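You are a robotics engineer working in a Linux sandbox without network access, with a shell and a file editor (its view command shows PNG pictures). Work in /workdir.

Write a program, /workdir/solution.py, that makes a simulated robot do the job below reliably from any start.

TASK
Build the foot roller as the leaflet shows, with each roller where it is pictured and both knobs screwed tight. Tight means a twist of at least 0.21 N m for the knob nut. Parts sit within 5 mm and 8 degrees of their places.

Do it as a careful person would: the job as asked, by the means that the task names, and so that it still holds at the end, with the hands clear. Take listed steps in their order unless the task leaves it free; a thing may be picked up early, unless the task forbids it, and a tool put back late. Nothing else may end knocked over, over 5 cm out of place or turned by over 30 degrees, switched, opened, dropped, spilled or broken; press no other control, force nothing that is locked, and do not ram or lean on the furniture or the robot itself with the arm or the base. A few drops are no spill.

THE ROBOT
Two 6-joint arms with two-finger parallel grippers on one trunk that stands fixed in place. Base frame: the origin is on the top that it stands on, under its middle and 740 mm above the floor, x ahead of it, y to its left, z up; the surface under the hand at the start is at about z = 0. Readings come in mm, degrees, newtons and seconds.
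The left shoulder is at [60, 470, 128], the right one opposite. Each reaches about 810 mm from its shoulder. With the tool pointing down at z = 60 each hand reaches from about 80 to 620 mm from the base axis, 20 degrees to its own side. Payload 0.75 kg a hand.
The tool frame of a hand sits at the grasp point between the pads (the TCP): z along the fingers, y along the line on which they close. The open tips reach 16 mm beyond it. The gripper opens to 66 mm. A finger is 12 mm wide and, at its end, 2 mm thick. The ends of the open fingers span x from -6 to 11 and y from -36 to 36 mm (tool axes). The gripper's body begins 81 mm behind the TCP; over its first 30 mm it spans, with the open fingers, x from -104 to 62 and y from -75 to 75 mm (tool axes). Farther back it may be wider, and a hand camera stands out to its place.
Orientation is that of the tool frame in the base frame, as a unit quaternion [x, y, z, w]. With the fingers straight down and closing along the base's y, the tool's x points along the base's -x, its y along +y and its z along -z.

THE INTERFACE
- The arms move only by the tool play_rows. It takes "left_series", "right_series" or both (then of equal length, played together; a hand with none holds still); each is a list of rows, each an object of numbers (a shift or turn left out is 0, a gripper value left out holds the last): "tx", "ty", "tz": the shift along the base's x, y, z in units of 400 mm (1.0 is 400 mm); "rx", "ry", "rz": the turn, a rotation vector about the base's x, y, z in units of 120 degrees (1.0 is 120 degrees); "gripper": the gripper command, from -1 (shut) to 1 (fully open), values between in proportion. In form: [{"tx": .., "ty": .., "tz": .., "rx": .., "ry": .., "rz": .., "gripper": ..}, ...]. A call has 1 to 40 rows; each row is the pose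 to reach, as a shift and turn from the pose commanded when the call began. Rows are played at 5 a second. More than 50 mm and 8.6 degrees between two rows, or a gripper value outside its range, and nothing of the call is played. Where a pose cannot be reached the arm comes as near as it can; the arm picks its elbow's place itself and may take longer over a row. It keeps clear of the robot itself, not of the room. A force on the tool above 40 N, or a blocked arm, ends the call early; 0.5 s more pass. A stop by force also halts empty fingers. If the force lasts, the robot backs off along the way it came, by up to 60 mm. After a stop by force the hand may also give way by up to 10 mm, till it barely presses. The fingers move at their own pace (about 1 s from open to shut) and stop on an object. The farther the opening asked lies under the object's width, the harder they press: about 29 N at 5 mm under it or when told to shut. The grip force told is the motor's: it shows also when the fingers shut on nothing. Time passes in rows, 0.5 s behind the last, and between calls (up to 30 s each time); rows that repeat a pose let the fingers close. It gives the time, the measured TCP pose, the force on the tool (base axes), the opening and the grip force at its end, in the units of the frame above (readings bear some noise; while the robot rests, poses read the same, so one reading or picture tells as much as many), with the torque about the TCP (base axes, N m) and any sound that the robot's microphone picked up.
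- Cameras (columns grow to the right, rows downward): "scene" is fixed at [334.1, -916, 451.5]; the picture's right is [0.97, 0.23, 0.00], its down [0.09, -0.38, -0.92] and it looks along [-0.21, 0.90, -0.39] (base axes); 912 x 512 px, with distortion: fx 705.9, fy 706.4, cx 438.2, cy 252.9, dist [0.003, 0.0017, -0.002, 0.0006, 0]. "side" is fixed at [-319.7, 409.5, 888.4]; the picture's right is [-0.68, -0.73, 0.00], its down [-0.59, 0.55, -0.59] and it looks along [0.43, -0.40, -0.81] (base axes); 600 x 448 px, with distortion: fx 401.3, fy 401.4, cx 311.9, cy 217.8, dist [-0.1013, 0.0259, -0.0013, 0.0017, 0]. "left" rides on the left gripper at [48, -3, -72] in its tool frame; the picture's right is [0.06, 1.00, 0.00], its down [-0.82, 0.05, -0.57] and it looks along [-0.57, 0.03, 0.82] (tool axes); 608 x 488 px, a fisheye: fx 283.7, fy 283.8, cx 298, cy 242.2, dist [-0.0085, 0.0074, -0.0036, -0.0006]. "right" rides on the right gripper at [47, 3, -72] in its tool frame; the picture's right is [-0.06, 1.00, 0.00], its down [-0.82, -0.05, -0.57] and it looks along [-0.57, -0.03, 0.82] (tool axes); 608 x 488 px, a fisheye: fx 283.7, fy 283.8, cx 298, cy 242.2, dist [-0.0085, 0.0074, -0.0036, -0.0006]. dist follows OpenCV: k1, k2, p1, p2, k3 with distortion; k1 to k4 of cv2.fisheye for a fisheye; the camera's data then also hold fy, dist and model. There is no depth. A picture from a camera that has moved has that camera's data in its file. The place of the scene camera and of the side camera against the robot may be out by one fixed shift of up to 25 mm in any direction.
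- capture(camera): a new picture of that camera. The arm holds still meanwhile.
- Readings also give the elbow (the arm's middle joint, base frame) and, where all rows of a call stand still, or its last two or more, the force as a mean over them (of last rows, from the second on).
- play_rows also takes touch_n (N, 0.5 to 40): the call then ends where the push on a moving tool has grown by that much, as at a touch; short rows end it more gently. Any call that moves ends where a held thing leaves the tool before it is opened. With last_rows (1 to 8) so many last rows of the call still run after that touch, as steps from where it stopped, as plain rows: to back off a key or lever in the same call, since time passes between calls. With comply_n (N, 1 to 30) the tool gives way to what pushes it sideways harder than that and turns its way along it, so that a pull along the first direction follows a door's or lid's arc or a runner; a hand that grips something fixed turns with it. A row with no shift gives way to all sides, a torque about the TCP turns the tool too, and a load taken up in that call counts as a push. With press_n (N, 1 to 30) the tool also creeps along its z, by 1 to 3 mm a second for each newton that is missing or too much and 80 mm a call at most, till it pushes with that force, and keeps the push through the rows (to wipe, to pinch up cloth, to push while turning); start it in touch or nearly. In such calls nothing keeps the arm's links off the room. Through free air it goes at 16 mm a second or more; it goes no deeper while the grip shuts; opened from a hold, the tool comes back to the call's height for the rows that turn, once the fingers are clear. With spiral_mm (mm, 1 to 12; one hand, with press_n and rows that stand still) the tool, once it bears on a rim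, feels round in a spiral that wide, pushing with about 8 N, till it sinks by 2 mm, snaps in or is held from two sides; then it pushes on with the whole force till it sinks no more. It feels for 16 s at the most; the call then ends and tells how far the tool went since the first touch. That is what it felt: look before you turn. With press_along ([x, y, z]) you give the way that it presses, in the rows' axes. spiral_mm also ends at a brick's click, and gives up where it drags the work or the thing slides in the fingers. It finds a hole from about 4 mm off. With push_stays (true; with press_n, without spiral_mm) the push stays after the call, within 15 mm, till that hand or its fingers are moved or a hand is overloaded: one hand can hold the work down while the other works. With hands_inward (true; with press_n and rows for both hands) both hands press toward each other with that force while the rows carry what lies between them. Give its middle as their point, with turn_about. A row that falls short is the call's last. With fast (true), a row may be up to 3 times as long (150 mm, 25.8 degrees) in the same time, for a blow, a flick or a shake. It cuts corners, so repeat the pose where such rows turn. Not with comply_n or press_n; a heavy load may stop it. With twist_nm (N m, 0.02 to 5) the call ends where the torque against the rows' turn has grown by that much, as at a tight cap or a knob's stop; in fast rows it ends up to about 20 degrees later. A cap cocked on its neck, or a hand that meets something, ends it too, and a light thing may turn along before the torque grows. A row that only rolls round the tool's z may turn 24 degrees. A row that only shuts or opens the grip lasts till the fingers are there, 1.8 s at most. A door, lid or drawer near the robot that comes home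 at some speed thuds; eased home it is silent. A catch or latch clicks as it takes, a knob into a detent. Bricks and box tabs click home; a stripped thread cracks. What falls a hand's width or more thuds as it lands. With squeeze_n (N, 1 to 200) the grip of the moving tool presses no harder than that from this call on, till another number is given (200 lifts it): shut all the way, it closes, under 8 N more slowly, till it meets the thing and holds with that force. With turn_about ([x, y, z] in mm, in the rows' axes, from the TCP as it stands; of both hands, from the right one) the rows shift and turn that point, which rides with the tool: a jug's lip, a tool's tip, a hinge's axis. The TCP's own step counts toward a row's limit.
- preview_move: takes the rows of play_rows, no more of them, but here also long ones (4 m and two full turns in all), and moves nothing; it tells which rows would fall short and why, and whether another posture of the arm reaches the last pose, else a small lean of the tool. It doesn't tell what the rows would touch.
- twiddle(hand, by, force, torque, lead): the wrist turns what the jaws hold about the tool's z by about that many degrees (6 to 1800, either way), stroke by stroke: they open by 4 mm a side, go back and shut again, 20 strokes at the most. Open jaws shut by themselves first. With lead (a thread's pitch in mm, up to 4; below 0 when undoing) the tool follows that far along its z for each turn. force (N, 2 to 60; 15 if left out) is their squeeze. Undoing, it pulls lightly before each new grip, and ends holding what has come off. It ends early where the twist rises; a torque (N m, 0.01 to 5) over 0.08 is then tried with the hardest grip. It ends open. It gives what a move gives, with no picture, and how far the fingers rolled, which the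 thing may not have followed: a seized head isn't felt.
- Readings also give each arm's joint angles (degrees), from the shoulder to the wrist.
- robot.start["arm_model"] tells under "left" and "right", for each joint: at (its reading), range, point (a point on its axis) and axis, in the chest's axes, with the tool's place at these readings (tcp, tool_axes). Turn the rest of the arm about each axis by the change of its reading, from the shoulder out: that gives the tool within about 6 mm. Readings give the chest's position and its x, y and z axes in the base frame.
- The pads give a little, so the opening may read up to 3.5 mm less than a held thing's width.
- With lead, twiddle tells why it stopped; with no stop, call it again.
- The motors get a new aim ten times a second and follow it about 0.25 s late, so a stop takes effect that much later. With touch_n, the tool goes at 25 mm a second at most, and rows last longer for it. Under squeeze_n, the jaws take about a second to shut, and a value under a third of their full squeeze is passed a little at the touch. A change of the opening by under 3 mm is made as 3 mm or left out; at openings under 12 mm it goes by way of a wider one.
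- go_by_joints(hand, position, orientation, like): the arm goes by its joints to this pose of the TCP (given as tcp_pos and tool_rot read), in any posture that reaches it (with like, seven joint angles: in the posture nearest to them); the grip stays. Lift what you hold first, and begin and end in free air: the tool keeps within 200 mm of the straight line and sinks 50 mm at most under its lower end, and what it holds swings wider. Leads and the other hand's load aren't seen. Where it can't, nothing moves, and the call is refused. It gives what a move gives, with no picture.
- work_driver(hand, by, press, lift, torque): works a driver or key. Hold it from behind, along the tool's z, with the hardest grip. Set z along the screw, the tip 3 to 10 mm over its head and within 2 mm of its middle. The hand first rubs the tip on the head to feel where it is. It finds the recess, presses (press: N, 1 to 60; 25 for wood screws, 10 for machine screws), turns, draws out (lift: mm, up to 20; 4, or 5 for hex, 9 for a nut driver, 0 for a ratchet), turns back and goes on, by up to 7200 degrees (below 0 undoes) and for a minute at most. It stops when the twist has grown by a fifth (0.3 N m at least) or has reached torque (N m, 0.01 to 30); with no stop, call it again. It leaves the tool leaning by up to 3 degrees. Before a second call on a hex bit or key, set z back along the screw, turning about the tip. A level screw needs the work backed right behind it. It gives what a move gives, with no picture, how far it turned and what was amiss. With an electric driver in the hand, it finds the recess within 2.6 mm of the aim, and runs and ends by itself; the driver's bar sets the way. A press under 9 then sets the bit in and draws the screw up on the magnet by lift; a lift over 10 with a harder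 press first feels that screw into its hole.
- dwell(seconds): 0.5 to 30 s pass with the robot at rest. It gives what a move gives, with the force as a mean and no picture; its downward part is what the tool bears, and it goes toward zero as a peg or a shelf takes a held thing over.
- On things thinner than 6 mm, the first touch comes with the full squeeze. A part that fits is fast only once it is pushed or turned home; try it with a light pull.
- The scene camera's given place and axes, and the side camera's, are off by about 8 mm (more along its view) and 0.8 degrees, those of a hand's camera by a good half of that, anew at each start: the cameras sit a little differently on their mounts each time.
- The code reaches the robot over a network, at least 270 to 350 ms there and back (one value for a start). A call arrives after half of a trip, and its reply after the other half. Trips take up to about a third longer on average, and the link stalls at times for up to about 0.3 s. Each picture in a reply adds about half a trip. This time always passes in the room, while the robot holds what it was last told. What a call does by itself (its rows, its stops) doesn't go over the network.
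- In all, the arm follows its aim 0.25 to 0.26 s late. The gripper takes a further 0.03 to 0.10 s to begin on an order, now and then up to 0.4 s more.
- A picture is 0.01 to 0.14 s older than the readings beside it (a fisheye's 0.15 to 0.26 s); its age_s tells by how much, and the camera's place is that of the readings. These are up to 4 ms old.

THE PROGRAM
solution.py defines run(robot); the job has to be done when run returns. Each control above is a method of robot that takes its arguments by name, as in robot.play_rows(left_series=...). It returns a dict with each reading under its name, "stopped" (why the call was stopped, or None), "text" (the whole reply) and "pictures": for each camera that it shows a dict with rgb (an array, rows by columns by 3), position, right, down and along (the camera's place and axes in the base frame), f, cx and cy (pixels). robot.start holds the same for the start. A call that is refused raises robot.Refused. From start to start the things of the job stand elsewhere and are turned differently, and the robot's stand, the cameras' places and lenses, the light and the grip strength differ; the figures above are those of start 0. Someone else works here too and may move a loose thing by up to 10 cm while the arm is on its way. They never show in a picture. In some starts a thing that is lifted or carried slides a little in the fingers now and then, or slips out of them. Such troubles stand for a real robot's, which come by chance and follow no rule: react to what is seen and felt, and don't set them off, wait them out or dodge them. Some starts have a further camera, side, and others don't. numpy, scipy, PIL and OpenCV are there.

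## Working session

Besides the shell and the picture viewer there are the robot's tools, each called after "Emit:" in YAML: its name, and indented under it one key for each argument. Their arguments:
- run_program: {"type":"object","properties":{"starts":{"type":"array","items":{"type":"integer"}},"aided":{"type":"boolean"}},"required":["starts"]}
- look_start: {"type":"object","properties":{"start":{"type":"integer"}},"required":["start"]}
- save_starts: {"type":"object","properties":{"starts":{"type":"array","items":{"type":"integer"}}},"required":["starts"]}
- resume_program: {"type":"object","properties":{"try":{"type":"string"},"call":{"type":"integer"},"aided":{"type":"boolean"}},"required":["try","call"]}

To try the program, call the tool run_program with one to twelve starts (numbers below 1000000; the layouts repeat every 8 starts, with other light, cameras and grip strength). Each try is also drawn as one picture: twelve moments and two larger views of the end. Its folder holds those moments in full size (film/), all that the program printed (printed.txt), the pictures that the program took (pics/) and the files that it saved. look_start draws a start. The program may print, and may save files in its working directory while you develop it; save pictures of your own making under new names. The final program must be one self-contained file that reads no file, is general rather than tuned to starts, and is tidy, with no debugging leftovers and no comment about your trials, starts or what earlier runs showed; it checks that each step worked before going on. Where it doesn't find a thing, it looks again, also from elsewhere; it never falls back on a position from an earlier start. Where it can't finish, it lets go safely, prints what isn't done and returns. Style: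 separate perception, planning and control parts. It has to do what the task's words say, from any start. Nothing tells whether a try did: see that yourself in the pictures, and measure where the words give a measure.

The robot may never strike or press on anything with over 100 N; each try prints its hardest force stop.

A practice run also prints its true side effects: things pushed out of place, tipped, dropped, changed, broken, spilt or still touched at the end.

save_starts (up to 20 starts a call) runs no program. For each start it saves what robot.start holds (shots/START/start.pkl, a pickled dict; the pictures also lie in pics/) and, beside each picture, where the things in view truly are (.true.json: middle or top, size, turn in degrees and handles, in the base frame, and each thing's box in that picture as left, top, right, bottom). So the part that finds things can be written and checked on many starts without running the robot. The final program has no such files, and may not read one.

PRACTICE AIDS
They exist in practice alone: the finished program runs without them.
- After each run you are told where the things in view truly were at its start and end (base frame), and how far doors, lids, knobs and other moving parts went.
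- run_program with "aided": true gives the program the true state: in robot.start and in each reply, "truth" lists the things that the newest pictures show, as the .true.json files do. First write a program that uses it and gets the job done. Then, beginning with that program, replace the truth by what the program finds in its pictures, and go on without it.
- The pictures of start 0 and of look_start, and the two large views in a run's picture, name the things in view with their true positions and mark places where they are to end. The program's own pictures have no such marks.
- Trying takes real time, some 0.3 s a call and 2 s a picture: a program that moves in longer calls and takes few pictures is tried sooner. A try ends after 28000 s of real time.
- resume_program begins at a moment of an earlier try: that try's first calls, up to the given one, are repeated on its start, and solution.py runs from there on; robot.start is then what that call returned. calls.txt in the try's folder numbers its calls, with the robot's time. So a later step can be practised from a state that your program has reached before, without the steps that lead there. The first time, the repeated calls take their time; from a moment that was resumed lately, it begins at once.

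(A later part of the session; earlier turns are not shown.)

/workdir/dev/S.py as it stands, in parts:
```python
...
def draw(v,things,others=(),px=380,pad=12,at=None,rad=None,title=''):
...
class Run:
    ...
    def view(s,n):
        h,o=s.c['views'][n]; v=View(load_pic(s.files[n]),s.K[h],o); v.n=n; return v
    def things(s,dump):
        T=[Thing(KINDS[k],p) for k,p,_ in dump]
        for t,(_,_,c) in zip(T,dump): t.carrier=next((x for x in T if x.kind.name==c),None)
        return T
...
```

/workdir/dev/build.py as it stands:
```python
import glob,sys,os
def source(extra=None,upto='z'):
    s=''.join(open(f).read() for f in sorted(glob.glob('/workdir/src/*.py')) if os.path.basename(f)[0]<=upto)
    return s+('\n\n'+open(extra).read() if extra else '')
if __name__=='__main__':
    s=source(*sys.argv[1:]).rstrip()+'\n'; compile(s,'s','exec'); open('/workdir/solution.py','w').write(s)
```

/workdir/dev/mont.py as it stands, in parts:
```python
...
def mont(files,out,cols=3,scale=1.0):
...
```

```bash
cd /workdir; cat src/e_fit.py src/f_find.py; cat dev/S.py dev/resume.py dev/wrap.py dev/sum.sh
```

```text
# ======================================================================================
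# Perception: fitting a thing's outline to pictures
# ======================================================================================

# Colours pale from shade to glare.  Each is given, at these levels of log(green), by log(red / green),
# log(green / blue) and how common that level is for it; last comes the scatter of the two ratios.
LEVELS = (4.0, 4.7, 5.05, 5.3, 5.55)
COLOURS = {
    "table": ((-0.17, -0.19, -0.19, -0.19, -0.14), (0.05, 0.04, 0.03, 0.01, 0), (0.1, 0.7, 1, 1, 0.3), 0.047),
    "wood": ((0.24, 0.15, 0.13, 0.1, 0.02), (0.43, 0.29, 0.26, 0.22, 0.1), (0.1, 0.3, 0.6, 1, 2), 0.065),
    "yellow": ((0.33, 0.29, 0.25, 0.19, 0.1), (0.7, 0.65, 0.62, 0.56, 0.4), (0.2, 0.6, 1, 1, 0.3), 0.085),
    "brown": ((0.35, 0.35, 0.26, 0.15, 0.06), (0.25, 0.22, 0.15, 0.08, 0.03), (1, 1, 0.7, 0.2, 0.02), 0.075),
    "red": ((0.72, 0.66, 0.48, 0.31, 0.1), (0.35, 0.3, 0.17, 0.11, 0.05), (1, 1, 0.5, 0.2, 0.01), 0.09),
    "grey": ((0.02, 0.02, 0.01, 0, 0), (0, -0.01, 0, 0, 0), (1, 1, 0.4, 0.05, 0.01), 0.05),
    "steel": ((0, 0, 0, 0, 0), (0, 0, 0.01, 0.01, 0), (0.02, 0.1, 0.6, 1, 1), 0.055)}


def likeness(rgb):
    """For each pixel, the share that each known colour has in explaining it."""
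    red, green, blue = np.moveaxis(np.log(np.asarray(rgb, np.float32) + 8), -1, 0)
    shares = []
    for *curves, scatter in COLOURS.values():
        reddish, yellowish, common = (np.interp(green, LEVELS, curve) for curve in curves)
        miss = (red - green - reddish) ** 2 + (green - blue - yellowish) ** 2
        shares.append(common / np.square(np.square(1 + miss / (6 * scatter ** 2))))
    return dict(zip(COLOURS, shares / np.sum(shares, axis=0)))


def colour_cast(pictures):
    """A camera's excess of log(red), log(green) and log(blue), judged by the table top."""
    pixels = np.concatenate([np.reshape(picture["rgb"][::8, ::8], (-1, 3)) for picture in pictures])
    table = pixels[np.argsort(-likeness(pixels)["table"])[:len(pixels) // 5]]
    red, green, blue = np.log(table + 8.0).T
    reddish, yellowish = (np.interp(green, LEVELS, curve) for curve in COLOURS["table"][:2])
    return np.clip([np.median(red - green - reddish), 0, np.median(blue - green + yellowish)], -0.15, 0.15)


def sample(image, pixels):
    pixels = np.asarray(pixels, np.float32)
    grid = pixels.reshape(len(pixels), -1, 2)
    return cv2.remap(image, grid, None, cv2.INTER_LINEAR).reshape(pixels.shape[:-1] + image.shape[2:])


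def outlines(thing, view):
    """Closed curves along which the picture should show edges: points, piece, colour, roughness."""
    for number, piece in enumerate(thing.kind.pieces):
        corners = silhouette(apply(thing.pose, piece.points), view.eye)
        dense = np.linspace(corners, np.roll(corners, -1, axis=0), 6, axis=1).reshape(-1, 3)
        run = np.r_[0, np.cumsum(norm(np.diff(view.project(dense), axis=0), axis=1))]
        stops = np.linspace(0, run[-1], int(np.clip(run[-1] / 3, 16, 260)), endpoint=False)
        yield np.array([np.interp(stops, run, c) for c in dense.T]).T, number, piece.colour, piece.rough
    eye = apply(inv(thing.pose), view.eye)
    if thing.kind is AXLE and norm(view.eye - thing.top) < 200:
        rod, angles = AXLE.pieces[0], np.radians(heading(eye) + np.linspace(-70, 70, 14))
        arc = np.c_[np.cos(angles), np.sin(angles), np.ones(len(angles))]
        chamfer = np.r_[arc * (rod.radius, rod.radius, rod.high - rod.bevel),
                        arc[::-1] * (rod.radius - rod.bevel, rod.radius - rod.bevel, rod.high)]
        yield apply(thing.pose, chamfer), 0, rod.colour, rod.rough
    for hole in thing.kind.holes:
        sight = eye - hole.centre
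        steep, scale = hole.facing * unit(sight)[2], view.focal[0] / norm(sight)
        radii = {hole.radius} if steep > 0.45 else set()
        if steep > 0.2 and (hole.mouth - hole.radius) * scale > 3.5:
            radii.add(hole.mouth)
        for radius in radii:
            count = int(np.clip(3 * radius * scale, 10, 50))
            angles = np.arange(count) * 2 * np.pi / count
            ring = np.c_[radius * np.cos(angles), radius * np.sin(angles),
                         np.full(count, 0.8 * hole.facing * (radius - hole.mouth))]
            yield apply(thing.pose, ring + hole.centre), 0, "hole", 0.15


class Edges:
    """The edges that one picture shows near a thing's expected outline."""

    def __init__(self, thing, view, others, frame, spread, reach):
        curves = list(outlines(thing, view))
        sizes = [len(curve[0]) for curve in curves]
        points = np.concatenate([curve[0] for curve in curves])
        owners, colours, rough = (np.repeat([c[k] for c in curves], sizes) for k in (1, 2, 3))
        pixels, normals = view.project(points), []
        for loop in np.split(pixels, np.cumsum(sizes)[:-1]):
            normal = unit(np.roll(loop, -1, axis=0) - np.roll(loop, 1, axis=0))[:, ::-1] * (1, -1)
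            normals.append(normal * np.sign(np.sum(normal * (loop - loop.mean(0)))))
        toward = unit(view.eye - points)
        hidden = Solids([thing]).hide(points + toward, view.eye, 0.0)
        hidden[owners, np.arange(len(owners))] = False
        seen = (sample(view.free, pixels) > 0) & ~hidden.any(0)
        if others is not None:
            seen &= ~others.hide(points + 2 * toward, view.eye, 0.6).any(0)
        self.count = seen.sum()
        if not self.count:
            return
        points, self.pixels, self.normals = points[seen], pixels[seen], np.concatenate(normals)[seen]
        local = apply(inv(frame), points)
        self.slopes = np.stack([((view.project(apply(frame @ from_vector(v), local)) - self.pixels)
                                 * self.normals).sum(1) * 100 for v in np.diag(spread) / 100], axis=1)
        self.blur = np.hypot(0.7, rough[seen] * view.focal[0] / norm(points - view.eye, axis=1))
        width = int(np.clip(reach * norm(self.slopes, axis=1).max(), 0, 40) + 3 * self.blur.max()) + 5
        self._find(view, colours[seen], np.arange(-width, width + 1))

    def _find(self, view, colours, steps):
        """Along each normal, keep the likeliest edges: where they lie and what they are worth."""
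        grid = self.pixels[:, None] + self.normals[:, None] * steps[:, None]
        along = self.normals[:, None, ::-1] * (1, -1)
        strips = np.mean([sample(view.rgb, grid + along * k) for k in range(-2, 3)], axis=0)
        change = ndimage.gaussian_filter1d(strips, 0.7, axis=1, order=1)
        change = norm(change @ [[0.33, 1.2, 0.0], [0.34, -1.2, 1.0], [0.33, 0.0, -1.0]], axis=-1)
        worth = change / (change + 0.018 * (ndimage.uniform_filter1d(strips.mean(-1), 5, axis=1) + 40))
        for colour, share in likeness(strips).items():
            mine = colours == colour
            if colour != "steel" and mine.any():
                inside, outside = np.roll(share[mine], 2, axis=1), np.roll(share[mine], -3, axis=1)
                worth[mine] *= (0.3 + 0.7 * inside) * (1 - 0.5 * outside)
        before, after = np.roll(change, 1, axis=1), np.roll(change, -1, axis=1)
        worth *= (change > before) & (change >= after) & (sample(view.free, grid) > 0)
        worth[:, :2] = worth[:, -3:] = 0
        places = steps + np.clip((after - before) / (4 * change - 2 * before - 2 * after + 1e-6), -1, 1)
        best = np.argsort(-worth, axis=1)[:, :10]
        self.places, self.worth = (np.take_along_axis(a, best, axis=1) for a in (places, worth))


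@dataclass
class Fit:
    """A fitted pose; support is the share of the outline that the pictures bear out."""

    pose: np.ndarray
    support: float = 0.0
    count: int = 0

    @property
    def evidence(self):
        return self.count * (self.support - 0.35)


def search(slopes, places, worth, blur):
    """The change of pose, in units of its spread, that lays most outline points on edges."""
    chance = np.random.default_rng(0)
    few = chance.permutation(len(slopes))[:350]
    slopes, places, worth, blur = slopes[few], places[few], worth[few], blur[few]
    steps, rows = np.arange(-100, 101, dtype=np.float32) / 2, np.arange(len(few))[:, None]

    def table(widening):
        gaps = (steps - places[..., None].astype(np.float32)) / np.hypot(blur, widening)[:, None, None]
        return (worth[..., None] / (1 + gaps ** 2 / 2)).max(1)

    def scores(trials, values):
        columns = np.clip(2 * slopes @ trials.T + 100.5, 0, 200).astype(int)
        return values[rows, columns].sum(0) - 0.4 * (trials ** 2).sum(1)

    active = norm(slopes, axis=0) > 0
    leaders = np.zeros((1, 6))
    for scatter in (1.2, 0.45, 0.2):
        values = table(0.12 * scatter * norm(slopes, axis=1))
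        trials = np.r_[leaders, leaders[chance.integers(len(leaders), size=700)]
                       + scatter * active * chance.normal(size=(700, 6))]
        leaders = trials[np.argsort(-scores(trials, values))[:12]]
    best, values = leaders[0], table(0.5)
    strengths, ways = np.linalg.eigh(slopes.T @ slopes)
    for way in list(ways.T[strengths > 1e-6][::-1]) * 2:
        trials = best + np.linspace(-1, 1, 61)[:, None] ** 3 * 2.5 * way
        best = trials[scores(trials, values).argmax()]
    return best


def fit(thing, views, spread, others=(), frame=None):
    """Lay a thing's outline on the pictures' edges.

    The spread tells how far it may be shifted along and turned about the axes of the frame, which
    by default are the base's, at the thing's middle.  The others may hide parts of it.
    """
    frame = shift(*thing.middle) if frame is None else frame
    others = [other for other in others if other is not thing]
    others = Solids(others) if others else None
    spread, change, pose = np.asarray(spread, float), np.zeros(6), thing.pose
    for reach in (2.5, 0.3, 0.0):
        found = [Edges(replace(thing, pose=pose), view, others, frame @ shift(*(change * spread)[:3]),
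                       spread, reach) for view in views]
        found = [edges for edges in found if edges.count]
        if sum(edges.count for edges in found) < 12:
            return Fit(thing.pose)
        slopes, places, worth, blur = (np.concatenate([getattr(edges, name) for edges in found])
                                       for name in ("slopes", "places", "worth", "blur"))
        step = search(slopes, places, worth, blur) if reach > 1 else np.zeros(6)
        for widening in (1.6, 1.3, 1.0, 1.0):
            gaps = places - (slopes @ step)[:, None]
            near = worth * np.exp(-0.25 * (gaps / (widening * blur[:, None])) ** 2)
            weight = near * worth / (near.sum(1, keepdims=True) + 0.15) / (1.5 * blur[:, None]) ** 2
            step += np.linalg.solve(slopes.T * weight.sum(1) @ slopes + np.eye(6),
                                    slopes.T @ (weight * gaps).sum(1) - change - step)
        change += step
        pose = frame @ from_vector(change * spread) @ inv(frame) @ thing.pose
    return Fit(pose, near.max(1).mean(), len(near))


# ======================================================================================
# Perception: finding things on the table
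# ======================================================================================

CELL = 3.0
WELL_SEEN = 0.47


def best_views(views, point, count):
    """The nearest views that have this point in free sight."""
    views = [v for v in views if sample(v.free, v.project(point)[None])[0]]
    return sorted(views, key=lambda v: norm(v.eye - point))[:count]


def resting(kind, axis=0, angle=0.0):
    """Pose of a thing that lies on the table, turned so, with its middle over the origin."""
    if kind is LEAFLET:
        return raised(turn(0, LEAFLET_SLOPE), 6)
    pose = turn(axis, angle) @ shift(0, 0, -kind.height / 2)
    return raised(pose, -Thing(kind, pose).heights.min())


def colour_share(thing, views, others):
    """How much of a thing's main piece has its colour in the pictures; nan if it is out of sight."""
    piece = thing.kind.pieces[0]
    middle = piece.points.mean(0)
    points = apply(thing.pose, middle + (piece.points - middle) * 0.7)
    others = [other for other in others if other is not thing]
    shares = []
    for view in views:
        pixels = view.project(points)
        seen = sample(view.free, pixels) > 0
        if others:
            seen &= ~Solids(others).hide(points, view.eye, -1.0).any(0)
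        colours = likeness(sample(view.rgb, pixels))
        shares.extend((1 - colours["table"] if piece.colour == "steel" else colours[piece.colour])[seen])
    return np.mean(shares) if len(shares) > len(points) / 4 else np.nan


def label_lead(board, views):
    """How much greener a board is where its label should be than on its other side."""
    sides = []
    for side in (-1, 1):
        points = apply(board.pose, [(x, 24 * side, 10) for x in (0, -12, -6, 12, -45, -35, 35, 45)])
        facing = [v for v in views if side * unit(v.eye - points[0]) @ board.pose[:3, 1] > 0.2]
        drops = []
        for view in best_views(facing, points[0], 5):
            red, green, _ = np.log(sample(view.rgb, view.project(points)).T + 8.0)
            drops.append(np.median((red - green)[4:]) - np.median((red - green)[:4]))
        sides.append(np.clip(np.median(drops) / 0.2, 0, 1) if drops else 0.5)
    return sides[0] - sides[1]


class Overhead:
    """The table from above, pieced together from several views."""

    def __init__(self, views):
        self.views, self.levels = views, {}
        self.grid = np.stack(np.meshgrid(np.arange(-260, 560, CELL), np.arange(-620, 620, CELL),
                                         indexing="ij"), axis=-1).astype(np.float32)

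    def colours(self, z):
        """Likeness maps of the median colour on a level plane near height z."""
        z = min((4, 22, 46), key=lambda level: abs(level - z))
        if z not in self.levels:
            points = np.dstack([self.grid, np.full(self.grid.shape[:2], z)])
            stack = np.full((len(self.views),) + points.shape, 255, np.uint8)
            count = np.zeros(points.shape[:2], int)
            for layer, view in zip(stack, self.views):
                pixels = view.project(points)
                seen = (sample(view.free, pixels) > 0) & (norm(points - view.eye, axis=2) < 1.8 * view.eye[2])
                layer[seen] = sample(view.rgb, pixels)[seen]
                count += seen
            median = np.take_along_axis(np.sort(stack, axis=0), count[None, ..., None] // 2, axis=0)[0]
            self.levels[z] = {name: share * (count > 0) for name, share in likeness(median).items()}
        return self.levels[z]

    def guesses(self, kind, rest, count, taken, around=None):
        """Poses at which a patch of the kind's colour has the shape of its main piece."""
        piece = kind.pieces[0]
        corners = apply(rest, piece.points)
        level = 7.5 if kind is LEAFLET else corners[:, 2].mean()
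        share = self.colours(1.7 * level)[piece.colour].astype(np.float32)
< truncated lines 279-302 >
... known, fallen=False):
        """Things of these kinds that are not known yet, the best borne out first."""
        found = []
        for kind, wanted in kinds.items():
            for tumble in ((0, 0),) * (kind is not AXLE) + kind.tumbles * fallen:
                for pose in self.guesses(kind, resting(kind, *tumble), wanted + 3, known):
                    thing = Thing(kind, pose)
                    found.append((self.confirm(thing, known), thing))
        chosen = []
        for support, thing in sorted(found, key=lambda pair: -pair[0]):
            if (support > WELL_SEEN and sum(t.kind is thing.kind for t in chosen) < kinds[thing.kind]
                    and not (chosen and Solids(chosen).distance(thing.core[None])[0] < 8)):
                chosen.append(thing)
        return chosen

    def confirm(self, thing, known):
        """Fit a guessed thing to the views that show it best; gives the support."""
        views = best_views(self.views, thing.core, 7)
        spin = np.degrees(6 / norm(thing.kind.pieces[0].points, axis=1).max())
        if thing.kind in ROUND and thing.upright:
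            spin = 0.0
        for share in (1.0, 0.4):
            result = fit(thing, views, np.multiply((4, 4, 1.2, 0, 0, spin), share), known)
            thing.pose = result.pose
        if result.count < 30 or not colour_share(thing, views, known) > 0.35:
            return 0.0
        return result.support + (0.1 * label_lead(thing, self.views) if thing.kind in (FRAME, CHEEK) else 0)


import os
os.environ['OMP_NUM_THREADS']=os.environ['OPENBLAS_NUM_THREADS']='1'
import build,pickle,json,time,sys,glob
_f=f'/tmp/_sol{os.getpid()%4}.py'
open(_f,'w').write(build.source())
exec(compile(build.source(),_f,'exec'))
from mont import mont
np.set_printoptions(precision=2,suppress=True,linewidth=200)
cv2.setNumThreads(1)
def load_pic(f):
    p=json.load(open(f[:-4]+'.json')); p['rgb']=cv2.imread(f)[...,::-1].copy(); return p
def kin(st):
    start=pickle.load(open(f'/workdir/shots/{st}/start.pkl','rb')); K={h:make_kinematics(start,h) for h in HANDS}
    for h,e in pickle.load(open(f'/workdir/dev/err{st}.pkl','rb')).items(): K[h].set_errors(e)
    return K
def load_view(f,K,opening=66):
    h='left' if 'left' in f else 'right'; return View(load_pic(f),K[h],opening)
def rect(v,o,ex,ey,w,h,px=450,tick=5,title=''):
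    s=px/w; a,b=np.meshgrid(np.arange(int(w*s))/s-w/2,h/2-np.arange(int(h*s))/s)
    u=v.project(np.array(o)+a[...,None]*ex+b[...,None]*ey).astype(np.float32)
    im=cv2.remap(v.rgb,u[...,0],u[...,1],cv2.INTER_CUBIC); g=im.copy()
    for t in np.arange(-int(w/2/tick),int(w/2/tick)+1)*tick:
        x=int(round((t+w/2)*s)); cv2.line(g,(x,0),(x,im.shape[0]),(255,0,255) if t==0 else (0,0,255))
        for i in(g,im): cv2.putText(i,str(t),(x-8,10),0,.35,(255,255,0))
    for t in np.arange(-int(h/2/tick),int(h/2/tick)+1)*tick:
        y=int(round((h/2-t)*s)); cv2.line(g,(0,y),(im.shape[1],y),(255,0,255) if t==0 else (0,0,255))
        for i in(g,im): cv2.putText(i,str(t),(0,y+4),0,.35,(255,255,0))
    im=cv2.addWeighted(im,.75,g,.25,0); cv2.putText(im,title,(30,30),0,.5,(255,255,255)); return im
def top(v,o,w,h=None,yaw=0,**k):
    T=turn(2,yaw); return rect(v,o,T[:3,0],T[:3,1],w,h or w,**k)
def side(v,o,w,h=None,**k):
    return rect(v,o,unit(np.cross(np.array(o)-v.eye,UP)),UP,w,h or w,**k)
def survey(d):
    c=pickle.load(open(d+'/cal.pkl','rb')); K={h:Kinematics(h,c["sh"][h]) for h in HANDS}
    for h in HANDS: K[h].mount=c["mount"][h]; K[h].camera_bias=c.get("bias",{}).get(h,np.zeros(3))
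    for h in HANDS: K[h].set_errors(c['err'][h])
    fs=[f for f in sorted(glob.glob(d+'/pics/*.png')) if '/000_' not in f][:24]
    for h in HANDS: K[h].camera_cast=colour_cast([load_pic(f) for f in fs if h in f])
    V=[load_view(f,K) for f in fs]
    return K,V,c
RUNS=[f'/workdir/runs/009_start{s}' for s in (0,2,3,12,13,14,15)]
def truths(st):
    th={}
    for f in glob.glob(f'/workdir/shots/{st%8}/pics/*.true.json'):
        for t in json.load(open(f))['things']: th[(t['name'],tuple(t['centre']))]=t
    return list(th.values())
KIND={k.name:k for k in (AXLE,NUT,RIBBED,KNOBBED,LONG,CHEEK)}; KIND['roller frame']=FRAME
def draw(v,things,others=(),px=380,pad=12,at=None,rad=None,title=''):
    E=[Edges(t,v,Solids([o for o in others if o is not t]) if [o for o in others if o is not t] else None,np.eye(4),np.zeros(6),0) for t in things]
    E=[e for e in E if e.count]
    U=np.concatenate([e.pixels for e in E]) if E else np.array([[60.,0],[548,488]])
    c=(U.max(0)+U.min(0))/2 if at is None else v.project(at); r=rad or (U.max(0)-U.min(0)).max()/2+pad; s=px/(2*r)
    M=np.array([[s,0,px/2-s*c[0]],[0,s,px/2-s*c[1]]]); im=cv2.warpAffine(v.rgb,M,(px,px),flags=cv2.INTER_CUBIC)
    for e in E:
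        g=(e.worth*np.exp(-.25*(e.places/e.blur[:,None])**2)).max(1)
        for u,k in zip(e.pixels,g): cv2.circle(im,((u-c)*s+px/2).round().astype(int),1,(0,0,255) if k>.35 else (255,0,0),-1)
    cv2.putText(im,title,(3,12),0,.42,(0,0,0),3); cv2.putText(im,title,(3,12),0,.42,(255,255,0)); return im
def vec(p): return np.r_[p[:3,3],heading(p[:3,0]),angle_between(p[:3,2],UP)]
def near_views(V,p,n):
    V=[v for v in V if sample(v.free,v.project(p)[None])[0]]
    return sorted(V,key=lambda v:norm(v.eye-p))[:n]

KINDS={k.name:k for k in (AXLE,NUT,RIBBED,KNOBBED,LONG,CHEEK,FRAME,RACK,LEAFLET,GRIPPER)}
class Run:
    def __init__(s,d):
        s.d=d=d if d.startswith('/') else '/workdir/runs/'+d; s.c=c=pickle.load(open(d+'/cal.pkl','rb'))
        s.K={}
        for h in HANDS:
            k=s.K[h]=Kinematics(h,c['sh'][h]); k.mount=c['mount'][h]; k.camera_bias=c.get('bias',{}).get(h,np.zeros(3)); k.set_errors(c['err'][h])
        fs=sorted([f for f in glob.glob(d+'/pics/*.png') if '/000_' not in f],key=lambda f:int(os.path.basename(f).split('_')[0]))
        for h in HANDS:
            if 'cast' in c: s.K[h].camera_cast=c['cast'][h]
            elif not os.environ.get('NOCAST'): s.K[h].camera_cast=colour_cast([load_pic(f) for f in fs[:24] if h in f])
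        s.files=dict(zip(sorted(c['views']),fs[len(fs)-len(c['views']):] if len(fs)>len(c['views']) else fs)); s.fits=c['fits']
    def view(s,n):
        h,o=s.c['views'][n]; v=View(load_pic(s.files[n]),s.K[h],o); v.n=n; return v
    def things(s,dump):
        T=[Thing(KINDS[k],p) for k,p,_ in dump]
        for t,(_,_,c) in zip(T,dump): t.carrier=next((x for x in T if x.kind.name==c),None)
        return T
    def scene(s,dump):
        sc=Scene(); sc.things=s.things(dump); sc.laid_out=[t.foot[:2] for t in sc.things if t.kind in KIT]; return sc
def terr(t,truth):
    c=[x for x in truth or [] if x['name'].endswith(t.kind.name)]
    return min((t.middle-x['centre'] for x in c),key=norm,default=None)
LAY=['013_start0','013_start1','009_start2','013_start3','009_start12','013_start5','009_start14','009_start15']
def layout(k):
    d=LAY[k]; c=pickle.load(open(f'/workdir/runs/{d}/cal.pkl','rb')); K={h:Kinematics(h,c["sh"][h]) for h in HANDS}
    for h in HANDS: K[h].mount=c["mount"][h]; K[h].set_errors(c['err'][h])
    dump,hull=pickle.load(open(f'/workdir/dev/scenes/scene_{d}.pkl','rb')); sc=Scene(); sc.things=Run.things(None,dump); sc.laid_out=list(np.reshape(hull,(-1,2))); return K,sc
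"""python3 resume.py RUN CALL [extra.py ...] : builds a solution.py that goes on from that state"""
import sys,pickle,base64,build
run,call=sys.argv[1],int(sys.argv[2])
c=pickle.load(open(f'/workdir/runs/{run}/cal.pkl','rb'))
blob=base64.b64encode(pickle.dumps(dict({k:c[k] for k in('err','mount','bias','sh')},cast=c.get('cast'),state=c['states'][call],n=call))).decode()
s=build.source('wrap.py')+f"\nRES=pickle.loads(__import__('base64').b64decode('{blob}'))\n"+'''
KINDS={k.name:k for k in (*KIT,LEAFLET,GRIPPER)}
def make_kinematics(start,h):
    k=Kinematics(h,RES['sh'][h]); k.mount=RES['mount'][h]; k.camera_bias=RES['bias'][h]; k.set_errors(RES['err'][h]); k.camera_cast=RES['cast'][h] if RES['cast'] else np.zeros(3); return k
def _restore(s):
    st=RES['state']; D=[d for d in st['things'] if d[0]!='gripper']; T=[Thing(KINDS[k],p) for k,p,_ in D]
    if s.arm.hand!=st['hand']: s.arm,s.other=s.other,s.arm
    for a in (s.arm,s.other): vars(a).update(st['arms'][a.hand])
    s.scene.things=T+[s.other.body]; vars(s.scene).update(st['extra'])
    for t,(_,_,c) in zip(T,D):
        t.carrier=next((x for x in T if x.kind.name==c),None)
        if c=='gripper':
            a=next((a for a in (s.arm,s.other) if a.hand in st['load']),None)
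            if a: a.load,t.carrier=t,a.body
            else: s.scene.things.remove(t)
    for p,d in zip(s.places,st['done']):
        p.done=d
        p.part=next((t for t in T if t.kind is p.kind and t.carrier is s.scene.frame and norm(t.foot-p.pose(s.scene.frame,p.foot[2])[:3,3])<12),None)
Builder.survey=_restore
_c=Builder.complete
Builder.complete=lambda s,p:None if p.done else _c(s,p)
_P=Proxy.__init__
def _p(s,r):
    _P(s,r); G['n']=RES['n']; s.start=s.dwell(seconds=0.5)
Proxy.__init__=_p
'''+''.join('\n'+open(f).read() for f in sys.argv[3:])
compile(s,'s','exec'); open('/workdir/solution.py','w').write(s)
import pickle,time,functools,traceback
np.set_printoptions(precision=1,suppress=True,linewidth=200,floatmode='fixed')
OUT=open('out.txt','w'); G={'n':0,'t':0,'truth':None,'B':None}; FITS=[]; STATES={}; MOVES=[]
def say(*a): print(f"#{G['n']} {G['t']:.0f}s",*a,file=OUT,flush=True)
class Proxy:
    def __init__(s,r): s.r=r; s.start=r.start; s.Refused=r.Refused
    def __getattr__(s,k):
        f=getattr(s.r,k)
        def g(**a):
            G['B'] and hasattr(G['B'],'places') and _state(G['B']); G['n']+=1; x=f(**a); G['t']=x.get('time_s',G['t']); G['truth']=x.get('truth') or G['truth']
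            extra=[l for l in x['text'].split('\n') if l and not l.startswith(('time_s','left_','right_','chest','left joints','right joints'))]
            if k!='capture' and (extra or x.get('stopped')): say('   ',k,'|'.join(extra)[:400])
            return x
        return g
def vec(p): return np.r_[p[:3,3],heading(p[:3,0]),angle_between(p[:3,2],UP)]
def terr(t):
    c=[x for x in G['truth'] or [] if x['name'].endswith(t.kind.name)]
    if not c: return ''
    x=min(c,key=lambda x:norm(x['centre']-t.middle)); return f"err{t.middle-x['centre']} ttilt {x['tilt']} tyaw {x['yaw']:.0f}"
def hook(cls,name,after=None,before=None):
    f=getattr(cls,name)
    @functools.wraps(f)
    def g(s,*a,**k):
        b=before(s,*a,**k) if before else None
        r=f(s,*a,**k)
        if after: after(s,r,b,*a,**k)
        return r
    setattr(cls,name,g)
_fit=fit
def fit(*a,**k):
    r=_fit(*a,**k); G['fit']=r; G.setdefault('fits',[]).append(r); return r
def dump(sc): return [(t.kind.name,t.pose,t.carrier.kind.name if isinstance(t.carrier,Thing) else None) for t in sc.things]
def rec(tag):
    def before(s,t,vs,*a,**k): G['fits']=[]; return t.pose,dump(s)
    def after(s,r,b,t,vs,*a,**k):
        vs=vs if isinstance(vs,list) else [vs]; f=next((x for x in G['fits'] if np.allclose(x.pose,t.pose)),max(G['fits'],key=lambda x:x.support,default=Fit(t.pose)))
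        FITS.append(dict(tag=tag,n=G['n'],kind=t.kind.name,before=b[0],scene=b[1],pose=t.pose,views=[(getattr(v,'n',None),v.hand,v.opening) for v in vs],ok=r,support=f.support,truth=G['truth']))
        say('  ',tag,t.kind.name,'ok' if r else 'FAIL',f'{f.support:.2f}/{f.count}',vec(t.pose),'d',difference(b[0],f.pose)[:3],terr(t))
    return dict(before=before,after=after)
for n in('track','track_seated','track_held','relocate'): hook(Scene,n,**rec(n))
hook(Scene,'review',before=lambda s,v:list(s.things),after=lambda s,r,b,v:[say('  LOSE',t.kind.name,vec(t.pose)) for t in b if t not in s.things])
hook(Scene,'take_stock',before=lambda s,*a,**k:len(s.things),after=lambda s,r,b,*a,**k:say('  STOCK',[(t.kind.name,vec(t.pose),terr(t)) for t in s.things[b:]] if b else len(s.things),'missing',[k.name for k in +s.missing]))
def _look(s,v,b): v.n=G['n']; G.setdefault('views',{})[v.n]=(v.hand,v.opening)
hook(Arm,'look',after=_look)
def _settle(s,r,b,goal,point=(0,0,0),**k):
    if G['n']>b or not r: say('   settle',r,G['n']-b,apply(goal,point)-apply(s.pose,point),difference(s.pose,goal)[3:],'F',s.force)
hook(Arm,'settle',before=lambda s,*a,**k:G['n'],after=_settle)
def _move(s,r,b,goal,*a,**k):
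    if k.get('touching') or s.pushing: say('   move miss',difference(goal,s.pose),'F',s.force,'foot',s.load.foot if s.load else '', 'PUSH' if s.pushing and not k.get('touching') else '')
hook(Arm,'move',after=_move)
hook(Arm,'play',before=lambda s,*a,**k:(s.q.copy(),s.aim.copy()),after=lambda s,r,b,aims,*a,**k:MOVES.append((G['n'],s.hand,b[0],b[1],np.array(aims),s.q.copy(),s.force,s.load.kind.name if s.load else None,s.opening,G['t'])))
hook(Arm,'set_opening',after=lambda s,r,b,o,**k:o==0 and not G.get('turning') and say('   grip',s.opening,s.reply[s.hand+'_finger_force']))
hook(Arm,'roll',after=lambda s,r,b,a,st,**k:st<20 and say(f'   roll q6 {s.q[5]:.1f} aim {s.aim[5]:.1f} twist {s.twist:.2f} open {s.opening} F',s.force,s.pose[:3,3]))
hook(Builder,'turn_home',before=lambda s,*a:G.__setitem__('turning',1),after=lambda s,*a:(G.__setitem__('turning',0),say(f' TIGHT {s.arm.twist:.2f}')))
hook(Hands,'close_on',before=lambda s,g,*a,**k:say(' close_on',g.thing.kind.name,g.hand,vec(g.pose),f'cost {g.cost:.1f}'))
hook(Hands,'put_down',before=lambda s,g:say(' PUT_DOWN'))
hook(Hands,'search',before=lambda s,g:say(' SEARCH',g))
hook(Builder,'line_up',before=lambda s,p,sp,n:say(' line_up',sp,n))
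hook(Builder,'complete',before=lambda s,p:say('FILL',p.name))
hook(Builder,'straighten',before=lambda s,a,g:say(' STRAIGHTEN',vec(a.pose)))
hook(Builder,'highest_hole',after=lambda s,r,b,h:say('   highest hole',round(r,1)))
def _state(s):
    STATES[G['n']]=dict(things=dump(s.scene),done=[p.done for p in s.places],hand=s.arm.hand,arms={a.hand:dict(aim=a.aim.copy(),grip=a.grip,squeezing=a.squeezing,steadying=a.steadying) for a in (s.arm,s.other)},load=[a.hand for a in (s.arm,s.other) if a.load],extra=dict(laid_out=s.scene.laid_out,mishaps=list(s.scene.mishaps)))
_ti=Trouble.__init__
def _t(s,*a): say('TROUBLE',*a); _ti(s,*a)
Trouble.__init__=_t
hook(Builder,'__init__',before=lambda s,r:G.__setitem__('B',s))
_run=run
def run(robot):
    try: _run(Proxy(robot)); say('END',sum(p.done for p in G['B'].places),'cpu',round(time.process_time()))
    except SystemExit: pass
    except BaseException: say('CRASH',traceback.format_exc()); raise
    finally:
        K={k.hand:k for k in G['B'].kinematics}; _state(G['B'])
        pickle.dump(dict(err={h:K[h].errors for h in HANDS},mount={h:K[h].mount for h in HANDS},bias={h:K[h].camera_bias for h in HANDS},cast={h:K[h].camera_cast for h in HANDS},sh={h:K[h].shoulder for h in HANDS},fits=FITS,states=STATES,moves=MOVES,views=G.get('views')),open('cal.pkl','wb'))
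for r in /workdir/runs/$1*; do echo "== $(basename $r)"; grep -h "TROUBLE\|CRASH\|Error\|END\|TIGHT\|LOSE\|heard\|FAIL\|PUT_DOWN\|PUSH\|leant\|out of reach\|STOCK \[(" $r/out.txt | cut -c1-${2:-170} | head -${3:-14}; done
```

```bash
cd /workdir/runs/025_start143; grep -n "FILL top cheek" out.txt; awk '/FILL top cheek/{f=1} f' out.txt | cut -c1-170 | head -70
```

```text
241:#408 854s FILL top cheek
#408 854s FILL top cheek
#411 867s    track frame ok 0.66/465 [200.5   4.6   2.1 -91.9   0.0] d [-0.8  0.2  0.0] 
#411 867s    track_seated axle ok 0.71/47 [207.6 -47.4   7.0 -91.9   0.1] d [-0.0 -0.0 -0.0] 
#414 880s    track frame ok 0.68/450 [200.9   4.6   2.1 -91.9   0.0] d [ 0.4 -0.0  0.0] 
#414 880s    track_seated axle ok 0.76/47 [209.7   4.3   7.0 -91.9   0.2] d [-0.0  0.0 -0.0] 
#416 884s    track frame ok 0.67/484 [200.7   4.8   2.1 -91.9   0.0] d [-0.2  0.1  0.0] 
#416 884s    track_seated axle ok 0.72/46 [211.3  56.3   7.0 -91.9   0.1] d [-0.1  0.0 -0.0] 
#420 898s    track frame ok 0.64/484 [200.8   5.2   2.1 -91.8   0.0] d [0.0 0.4 0.0] 
#420 898s  close_on top cheek right [ 256.3 -279.4   22.7  -93.3  170.0] cost 3.2
#423 906s    track top cheek ok 0.86/152 [ 256.2 -279.8    3.0  -93.3    0.0] d [-0.2 -0.4  0.3] 
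#425 909s    track top cheek ok 0.81/192 [ 256.0 -279.9    2.7  -93.3    0.0] d [-0.2 -0.1 -0.3] 
#427 914s    grip 47.7 27.8
#430 920s    track_held top cheek ok 0.49/133 [ 253.5 -280.4  185.6  -95.0    0.8] d [-0.3  0.3  0.2] 
#432 927s    track_held top cheek ok 0.48/132 [101.0  35.7 198.1 -91.8   0.4] d [-0.1 -0.1 -0.3] 
#432 927s    track frame ok 0.65/318 [200.7   5.0   2.1 -91.7   0.0] d [-0.1 -0.2  0.0] 
#432 927s  line_up 0.0 (0, 0)
#435 935s    settle True 1 [0.1 0.3 0.0] [-0.0 -0.2 -0.1] F [1.4 5.5 0.1]
#436 935s    track_held top cheek ok 0.53/133 [200.8   5.4 172.4 -91.7   0.4] d [0.0 0.6 0.2] 
#437 938s    move miss [ 0.4  0.5 -0.2  0.0 -0.1  0.1] F [1.0 1.7 0.9] foot [201.2   5.6 166.8] 
#439 948s    move miss [ 0.1 -0.1  0.9 -0.0  0.1 -0.2] F [-0.3  0.7  3.8] foot [200.8   5.0 153.0] 
#440 948s    track_held top cheek ok 0.52/122 [200.8   3.1 152.8 -91.1   7.4] d [-0.0 -1.8  0.0] 
#440 948s    highest hole 163.2
#444 956s    track_held top cheek ok 0.49/121 [101.7  37.3 200.3 -91.6   0.7] d [-0.0 -0.2 -0.0] 
#444 956s    track frame ok 0.72/205 [200.2   5.0   2.1 -91.6   0.0] d [-0.5 -0.2  0.0] 
#444 956s  line_up 0.0 (0, 0)
#447 963s    track_held top cheek ok 0.50/121 [201.1   5.0 170.1 -91.6   0.1] d [0.1 0.0 0.1] 
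#448 966s    move miss [ 0.2  0.5 -0.4 -0.1  0.1  0.2] F [ 1.0 -0.1 -1.3] foot [200.8   5.6 166.7] 
#450 977s    move miss [-0.5  0.7  2.6  0.2  0.1 -0.2] F [-1.6  1.5  2.0] foot [200.1   5.9 154.6] 
#451 977s    track_held top cheek ok 0.52/112 [199.6   4.2 154.6 -91.6   6.4] d [-0.1 -1.8  0.0] 
#451 977s    highest hole 163.3
#455 985s    track_held top cheek ok 0.50/108 [101.1  38.1 198.9 -91.6   0.9] d [-0.0 -0.4  0.0] 
#455 985s    track frame ok 0.68/152 [200.0   4.7   2.1 -92.0   0.0] d [-0.6 -0.4  0.0] 
#455 985s  line_up 0.0 (0, 2.5)
#458 991s    track_held top cheek ok 0.54/108 [200.6   7.4 172.5 -91.5   0.2] d [-0.0  0.0  0.0] 
#459 994s    move miss [ 0.7  0.0 -0.5 -0.2  0.1 -0.1] F [1.2 0.3 0.4] foot [201.1   7.5 166.6] 
#461 1005s    move miss [ 0.4  0.6  2.9  0.4  0.0 -0.3] F [-0.7  1.7  2.8] foot [200.9   8.3 155.0] 
#462 1005s    track_held top cheek ok 0.56/96 [200.8   5.6 155.5 -92.1   5.9] d [-0.0 -2.6  0.2] 
#462 1005s    highest hole 163.3
#466 1012s    track_held top cheek ok 0.49/102 [102.1  39.0 200.4 -91.9   3.8] d [ 0.1  1.4 -0.3] 
#466 1012s    track frame ok 0.67/113 [200.3   4.8   2.1 -92.0   0.0] d [-0.1 -0.2  0.0] 
#466 1012s  line_up 0.0 (0, -2.5)
#469 1019s    track_held top cheek ok 0.54/103 [200.6   2.6 172.0 -91.9   0.3] d [-0.0  0.1  0.1] 
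#470 1022s    move miss [ 0.4  0.4 -0.3  0.2 -0.2  0.2] F [ 0.2 -0.3  0.6] foot [200.8   3.0 166.8] 
#472 1032s    move miss [ 0.4  0.8  3.1  0.3 -0.0  0.1] F [1.9 1.7 2.7] foot [200.8   3.4 155.2] 
#473 1032s    track_held top cheek ok 0.55/90 [200.5   1.3 155.6 -91.9   5.9] d [-0.1 -2.2  0.5] 
#473 1032s    highest hole 163.5
#477 1040s    track_held top cheek ok 0.52/91 [100.3  38.9 201.5 -91.6   0.3] d [ 0.1 -0.2 -0.1] 
#477 1040s    track frame ok 0.66/56 [200.3   4.9   2.1 -92.0   0.0] d [-0.1 -0.0  0.0] 
#477 1040s  line_up 0.0 (2.5, 0)
#480 1048s    settle True 1 [-0.6 -0.2  1.9] [-0.2 -0.3 -0.1] F [-0.2  0.1  0.2]
#481 1048s    track_held top cheek ok 0.52/91 [203.2   5.3 170.1 -91.8   0.5] d [-0.0  0.0  0.0] 
#482 1050s    move miss [ 1.1 -0.7 -0.8 -0.1  0.0 -0.4] F [ 0.7 -0.3  0.6] foot [204.0   4.2 166.3] 
#484 1061s    move miss [ 1.8 -1.0  1.1  0.2 -0.1 -0.2] F [0.4 1.1 2.3] foot [204.8   4.0 153.2] 
#485 1061s    track_held top cheek ok 0.56/69 [204.4   1.2 154.0 -92.1   6.9] d [-0.2 -2.5  0.6] 
#485 1061s    highest hole 163.6
#489 1068s    track_held top cheek ok 0.52/70 [103.3  37.1 200.6 -92.1   0.6] d [-0.0 -0.1  0.1] 
#489 1068s    track frame FAIL 0.00/0 [200.4   4.9   2.1 -91.9   0.0] d [0.0 0.0 0.0] 
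#489 1068s    relocate frame FAIL 0.00/0 [200.4   4.9   2.1 -91.9   0.0] d [0.0 0.0 0.0] 
#491 1076s    track_held top cheek ok 0.50/72 [ 99.9  38.3 198.5 -91.5   0.1] d [-0.1  0.0  0.0] 
#491 1076s    track frame FAIL 0.00/0 [200.4   4.9   2.1 -91.9   0.0] d [0.0 0.0 0.0] 
#491 1076s    relocate frame FAIL 0.00/0 [200.4   4.9   2.1 -91.9   0.0] d [ 0.0 -0.0  0.0] 
#493 1083s    track_held top cheek ok 0.48/71 [102.2  37.7 198.2 -91.9   0.2] d [ 0.0  0.0 -0.0] 
#493 1083s    track frame FAIL 0.00/0 [200.4   4.9   2.1 -91.9   0.0] d [0.0 0.0 0.0] 
#493 1083s    relocate frame FAIL 0.00/0 [200.4   4.9   2.1 -91.9   0.0] d [ 0.0 -0.0  0.0] 
#493 1083s TROUBLE the frame was not seen clearly
#493 1083s  SEARCH [102.6  37.0 217.7]
#508 1133s    track_held top cheek ok 0.50/71 [101.5  37.6 197.5 -91.9   0.4] d [ 0.1  0.0 -0.1] 
#508 1133s    track frame FAIL 0.00/0 [200.4   4.9   2.1 -91.9   0.0] d [0.0 0.0 0.0] 
#508 1133s    relocate frame FAIL 0.00/0 [200.4   4.9   2.1 -91.9   0.0] d [0.0 0.0 0.0] 
#510 1141s    track_held top cheek ok 0.51/73 [101.1  39.5 202.0 -91.8   0.4] d [-0.0 -0.0  0.0] 
```

```bash
cd /workdir/dev; cat > t143.py <<'E'
from S import *
R=Run('025_start143')
ims=[]
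for f in R.fits:
    if f['n'] in (420,432,436,685) and f['kind'] in('frame','top cheek'):
        sc=R.things(f['scene']); t=next(x for x in sc if x.kind.name==f['kind']); 
        v=R.view(f['views'][0][0]); t.pose=f['pose']
        ims.append(draw(v,[t],sc,px=640,title=f"{f['n']} {f['kind']} {f['support']:.2f}"))
print(len(ims))
mont(ims[:6],'/tmp/a.png',3) if True else 0
E
cat mont.py; python3 t143.py
```

```text
import sys
from PIL import Image, ImageDraw
def mont(files,out,cols=3,scale=1.0):
    ims=[Image.open(f).convert('RGB') if isinstance(f,str) else Image.fromarray(f) for f in files]
    w=int(max(i.width for i in ims)*scale);h=int(max(i.height for i in ims)*scale)
    rows=(len(ims)+cols-1)//cols
    im=Image.new('RGB',(w*cols,h*rows))
    for k,a in enumerate(ims):
        a=a.resize((int(a.width*scale),int(a.height*scale)),Image.LANCZOS)
        if isinstance(files[k],str): ImageDraw.Draw(a).text((2,2),files[k].split('/')[-1],fill=(255,255,0))
        im.paste(a,((k%cols)*w,(k//cols)*h))
    im.save(out)
if __name__=='__main__':
    mont(sys.argv[4:],sys.argv[1],int(sys.argv[2]),float(sys.argv[3]))
5
```

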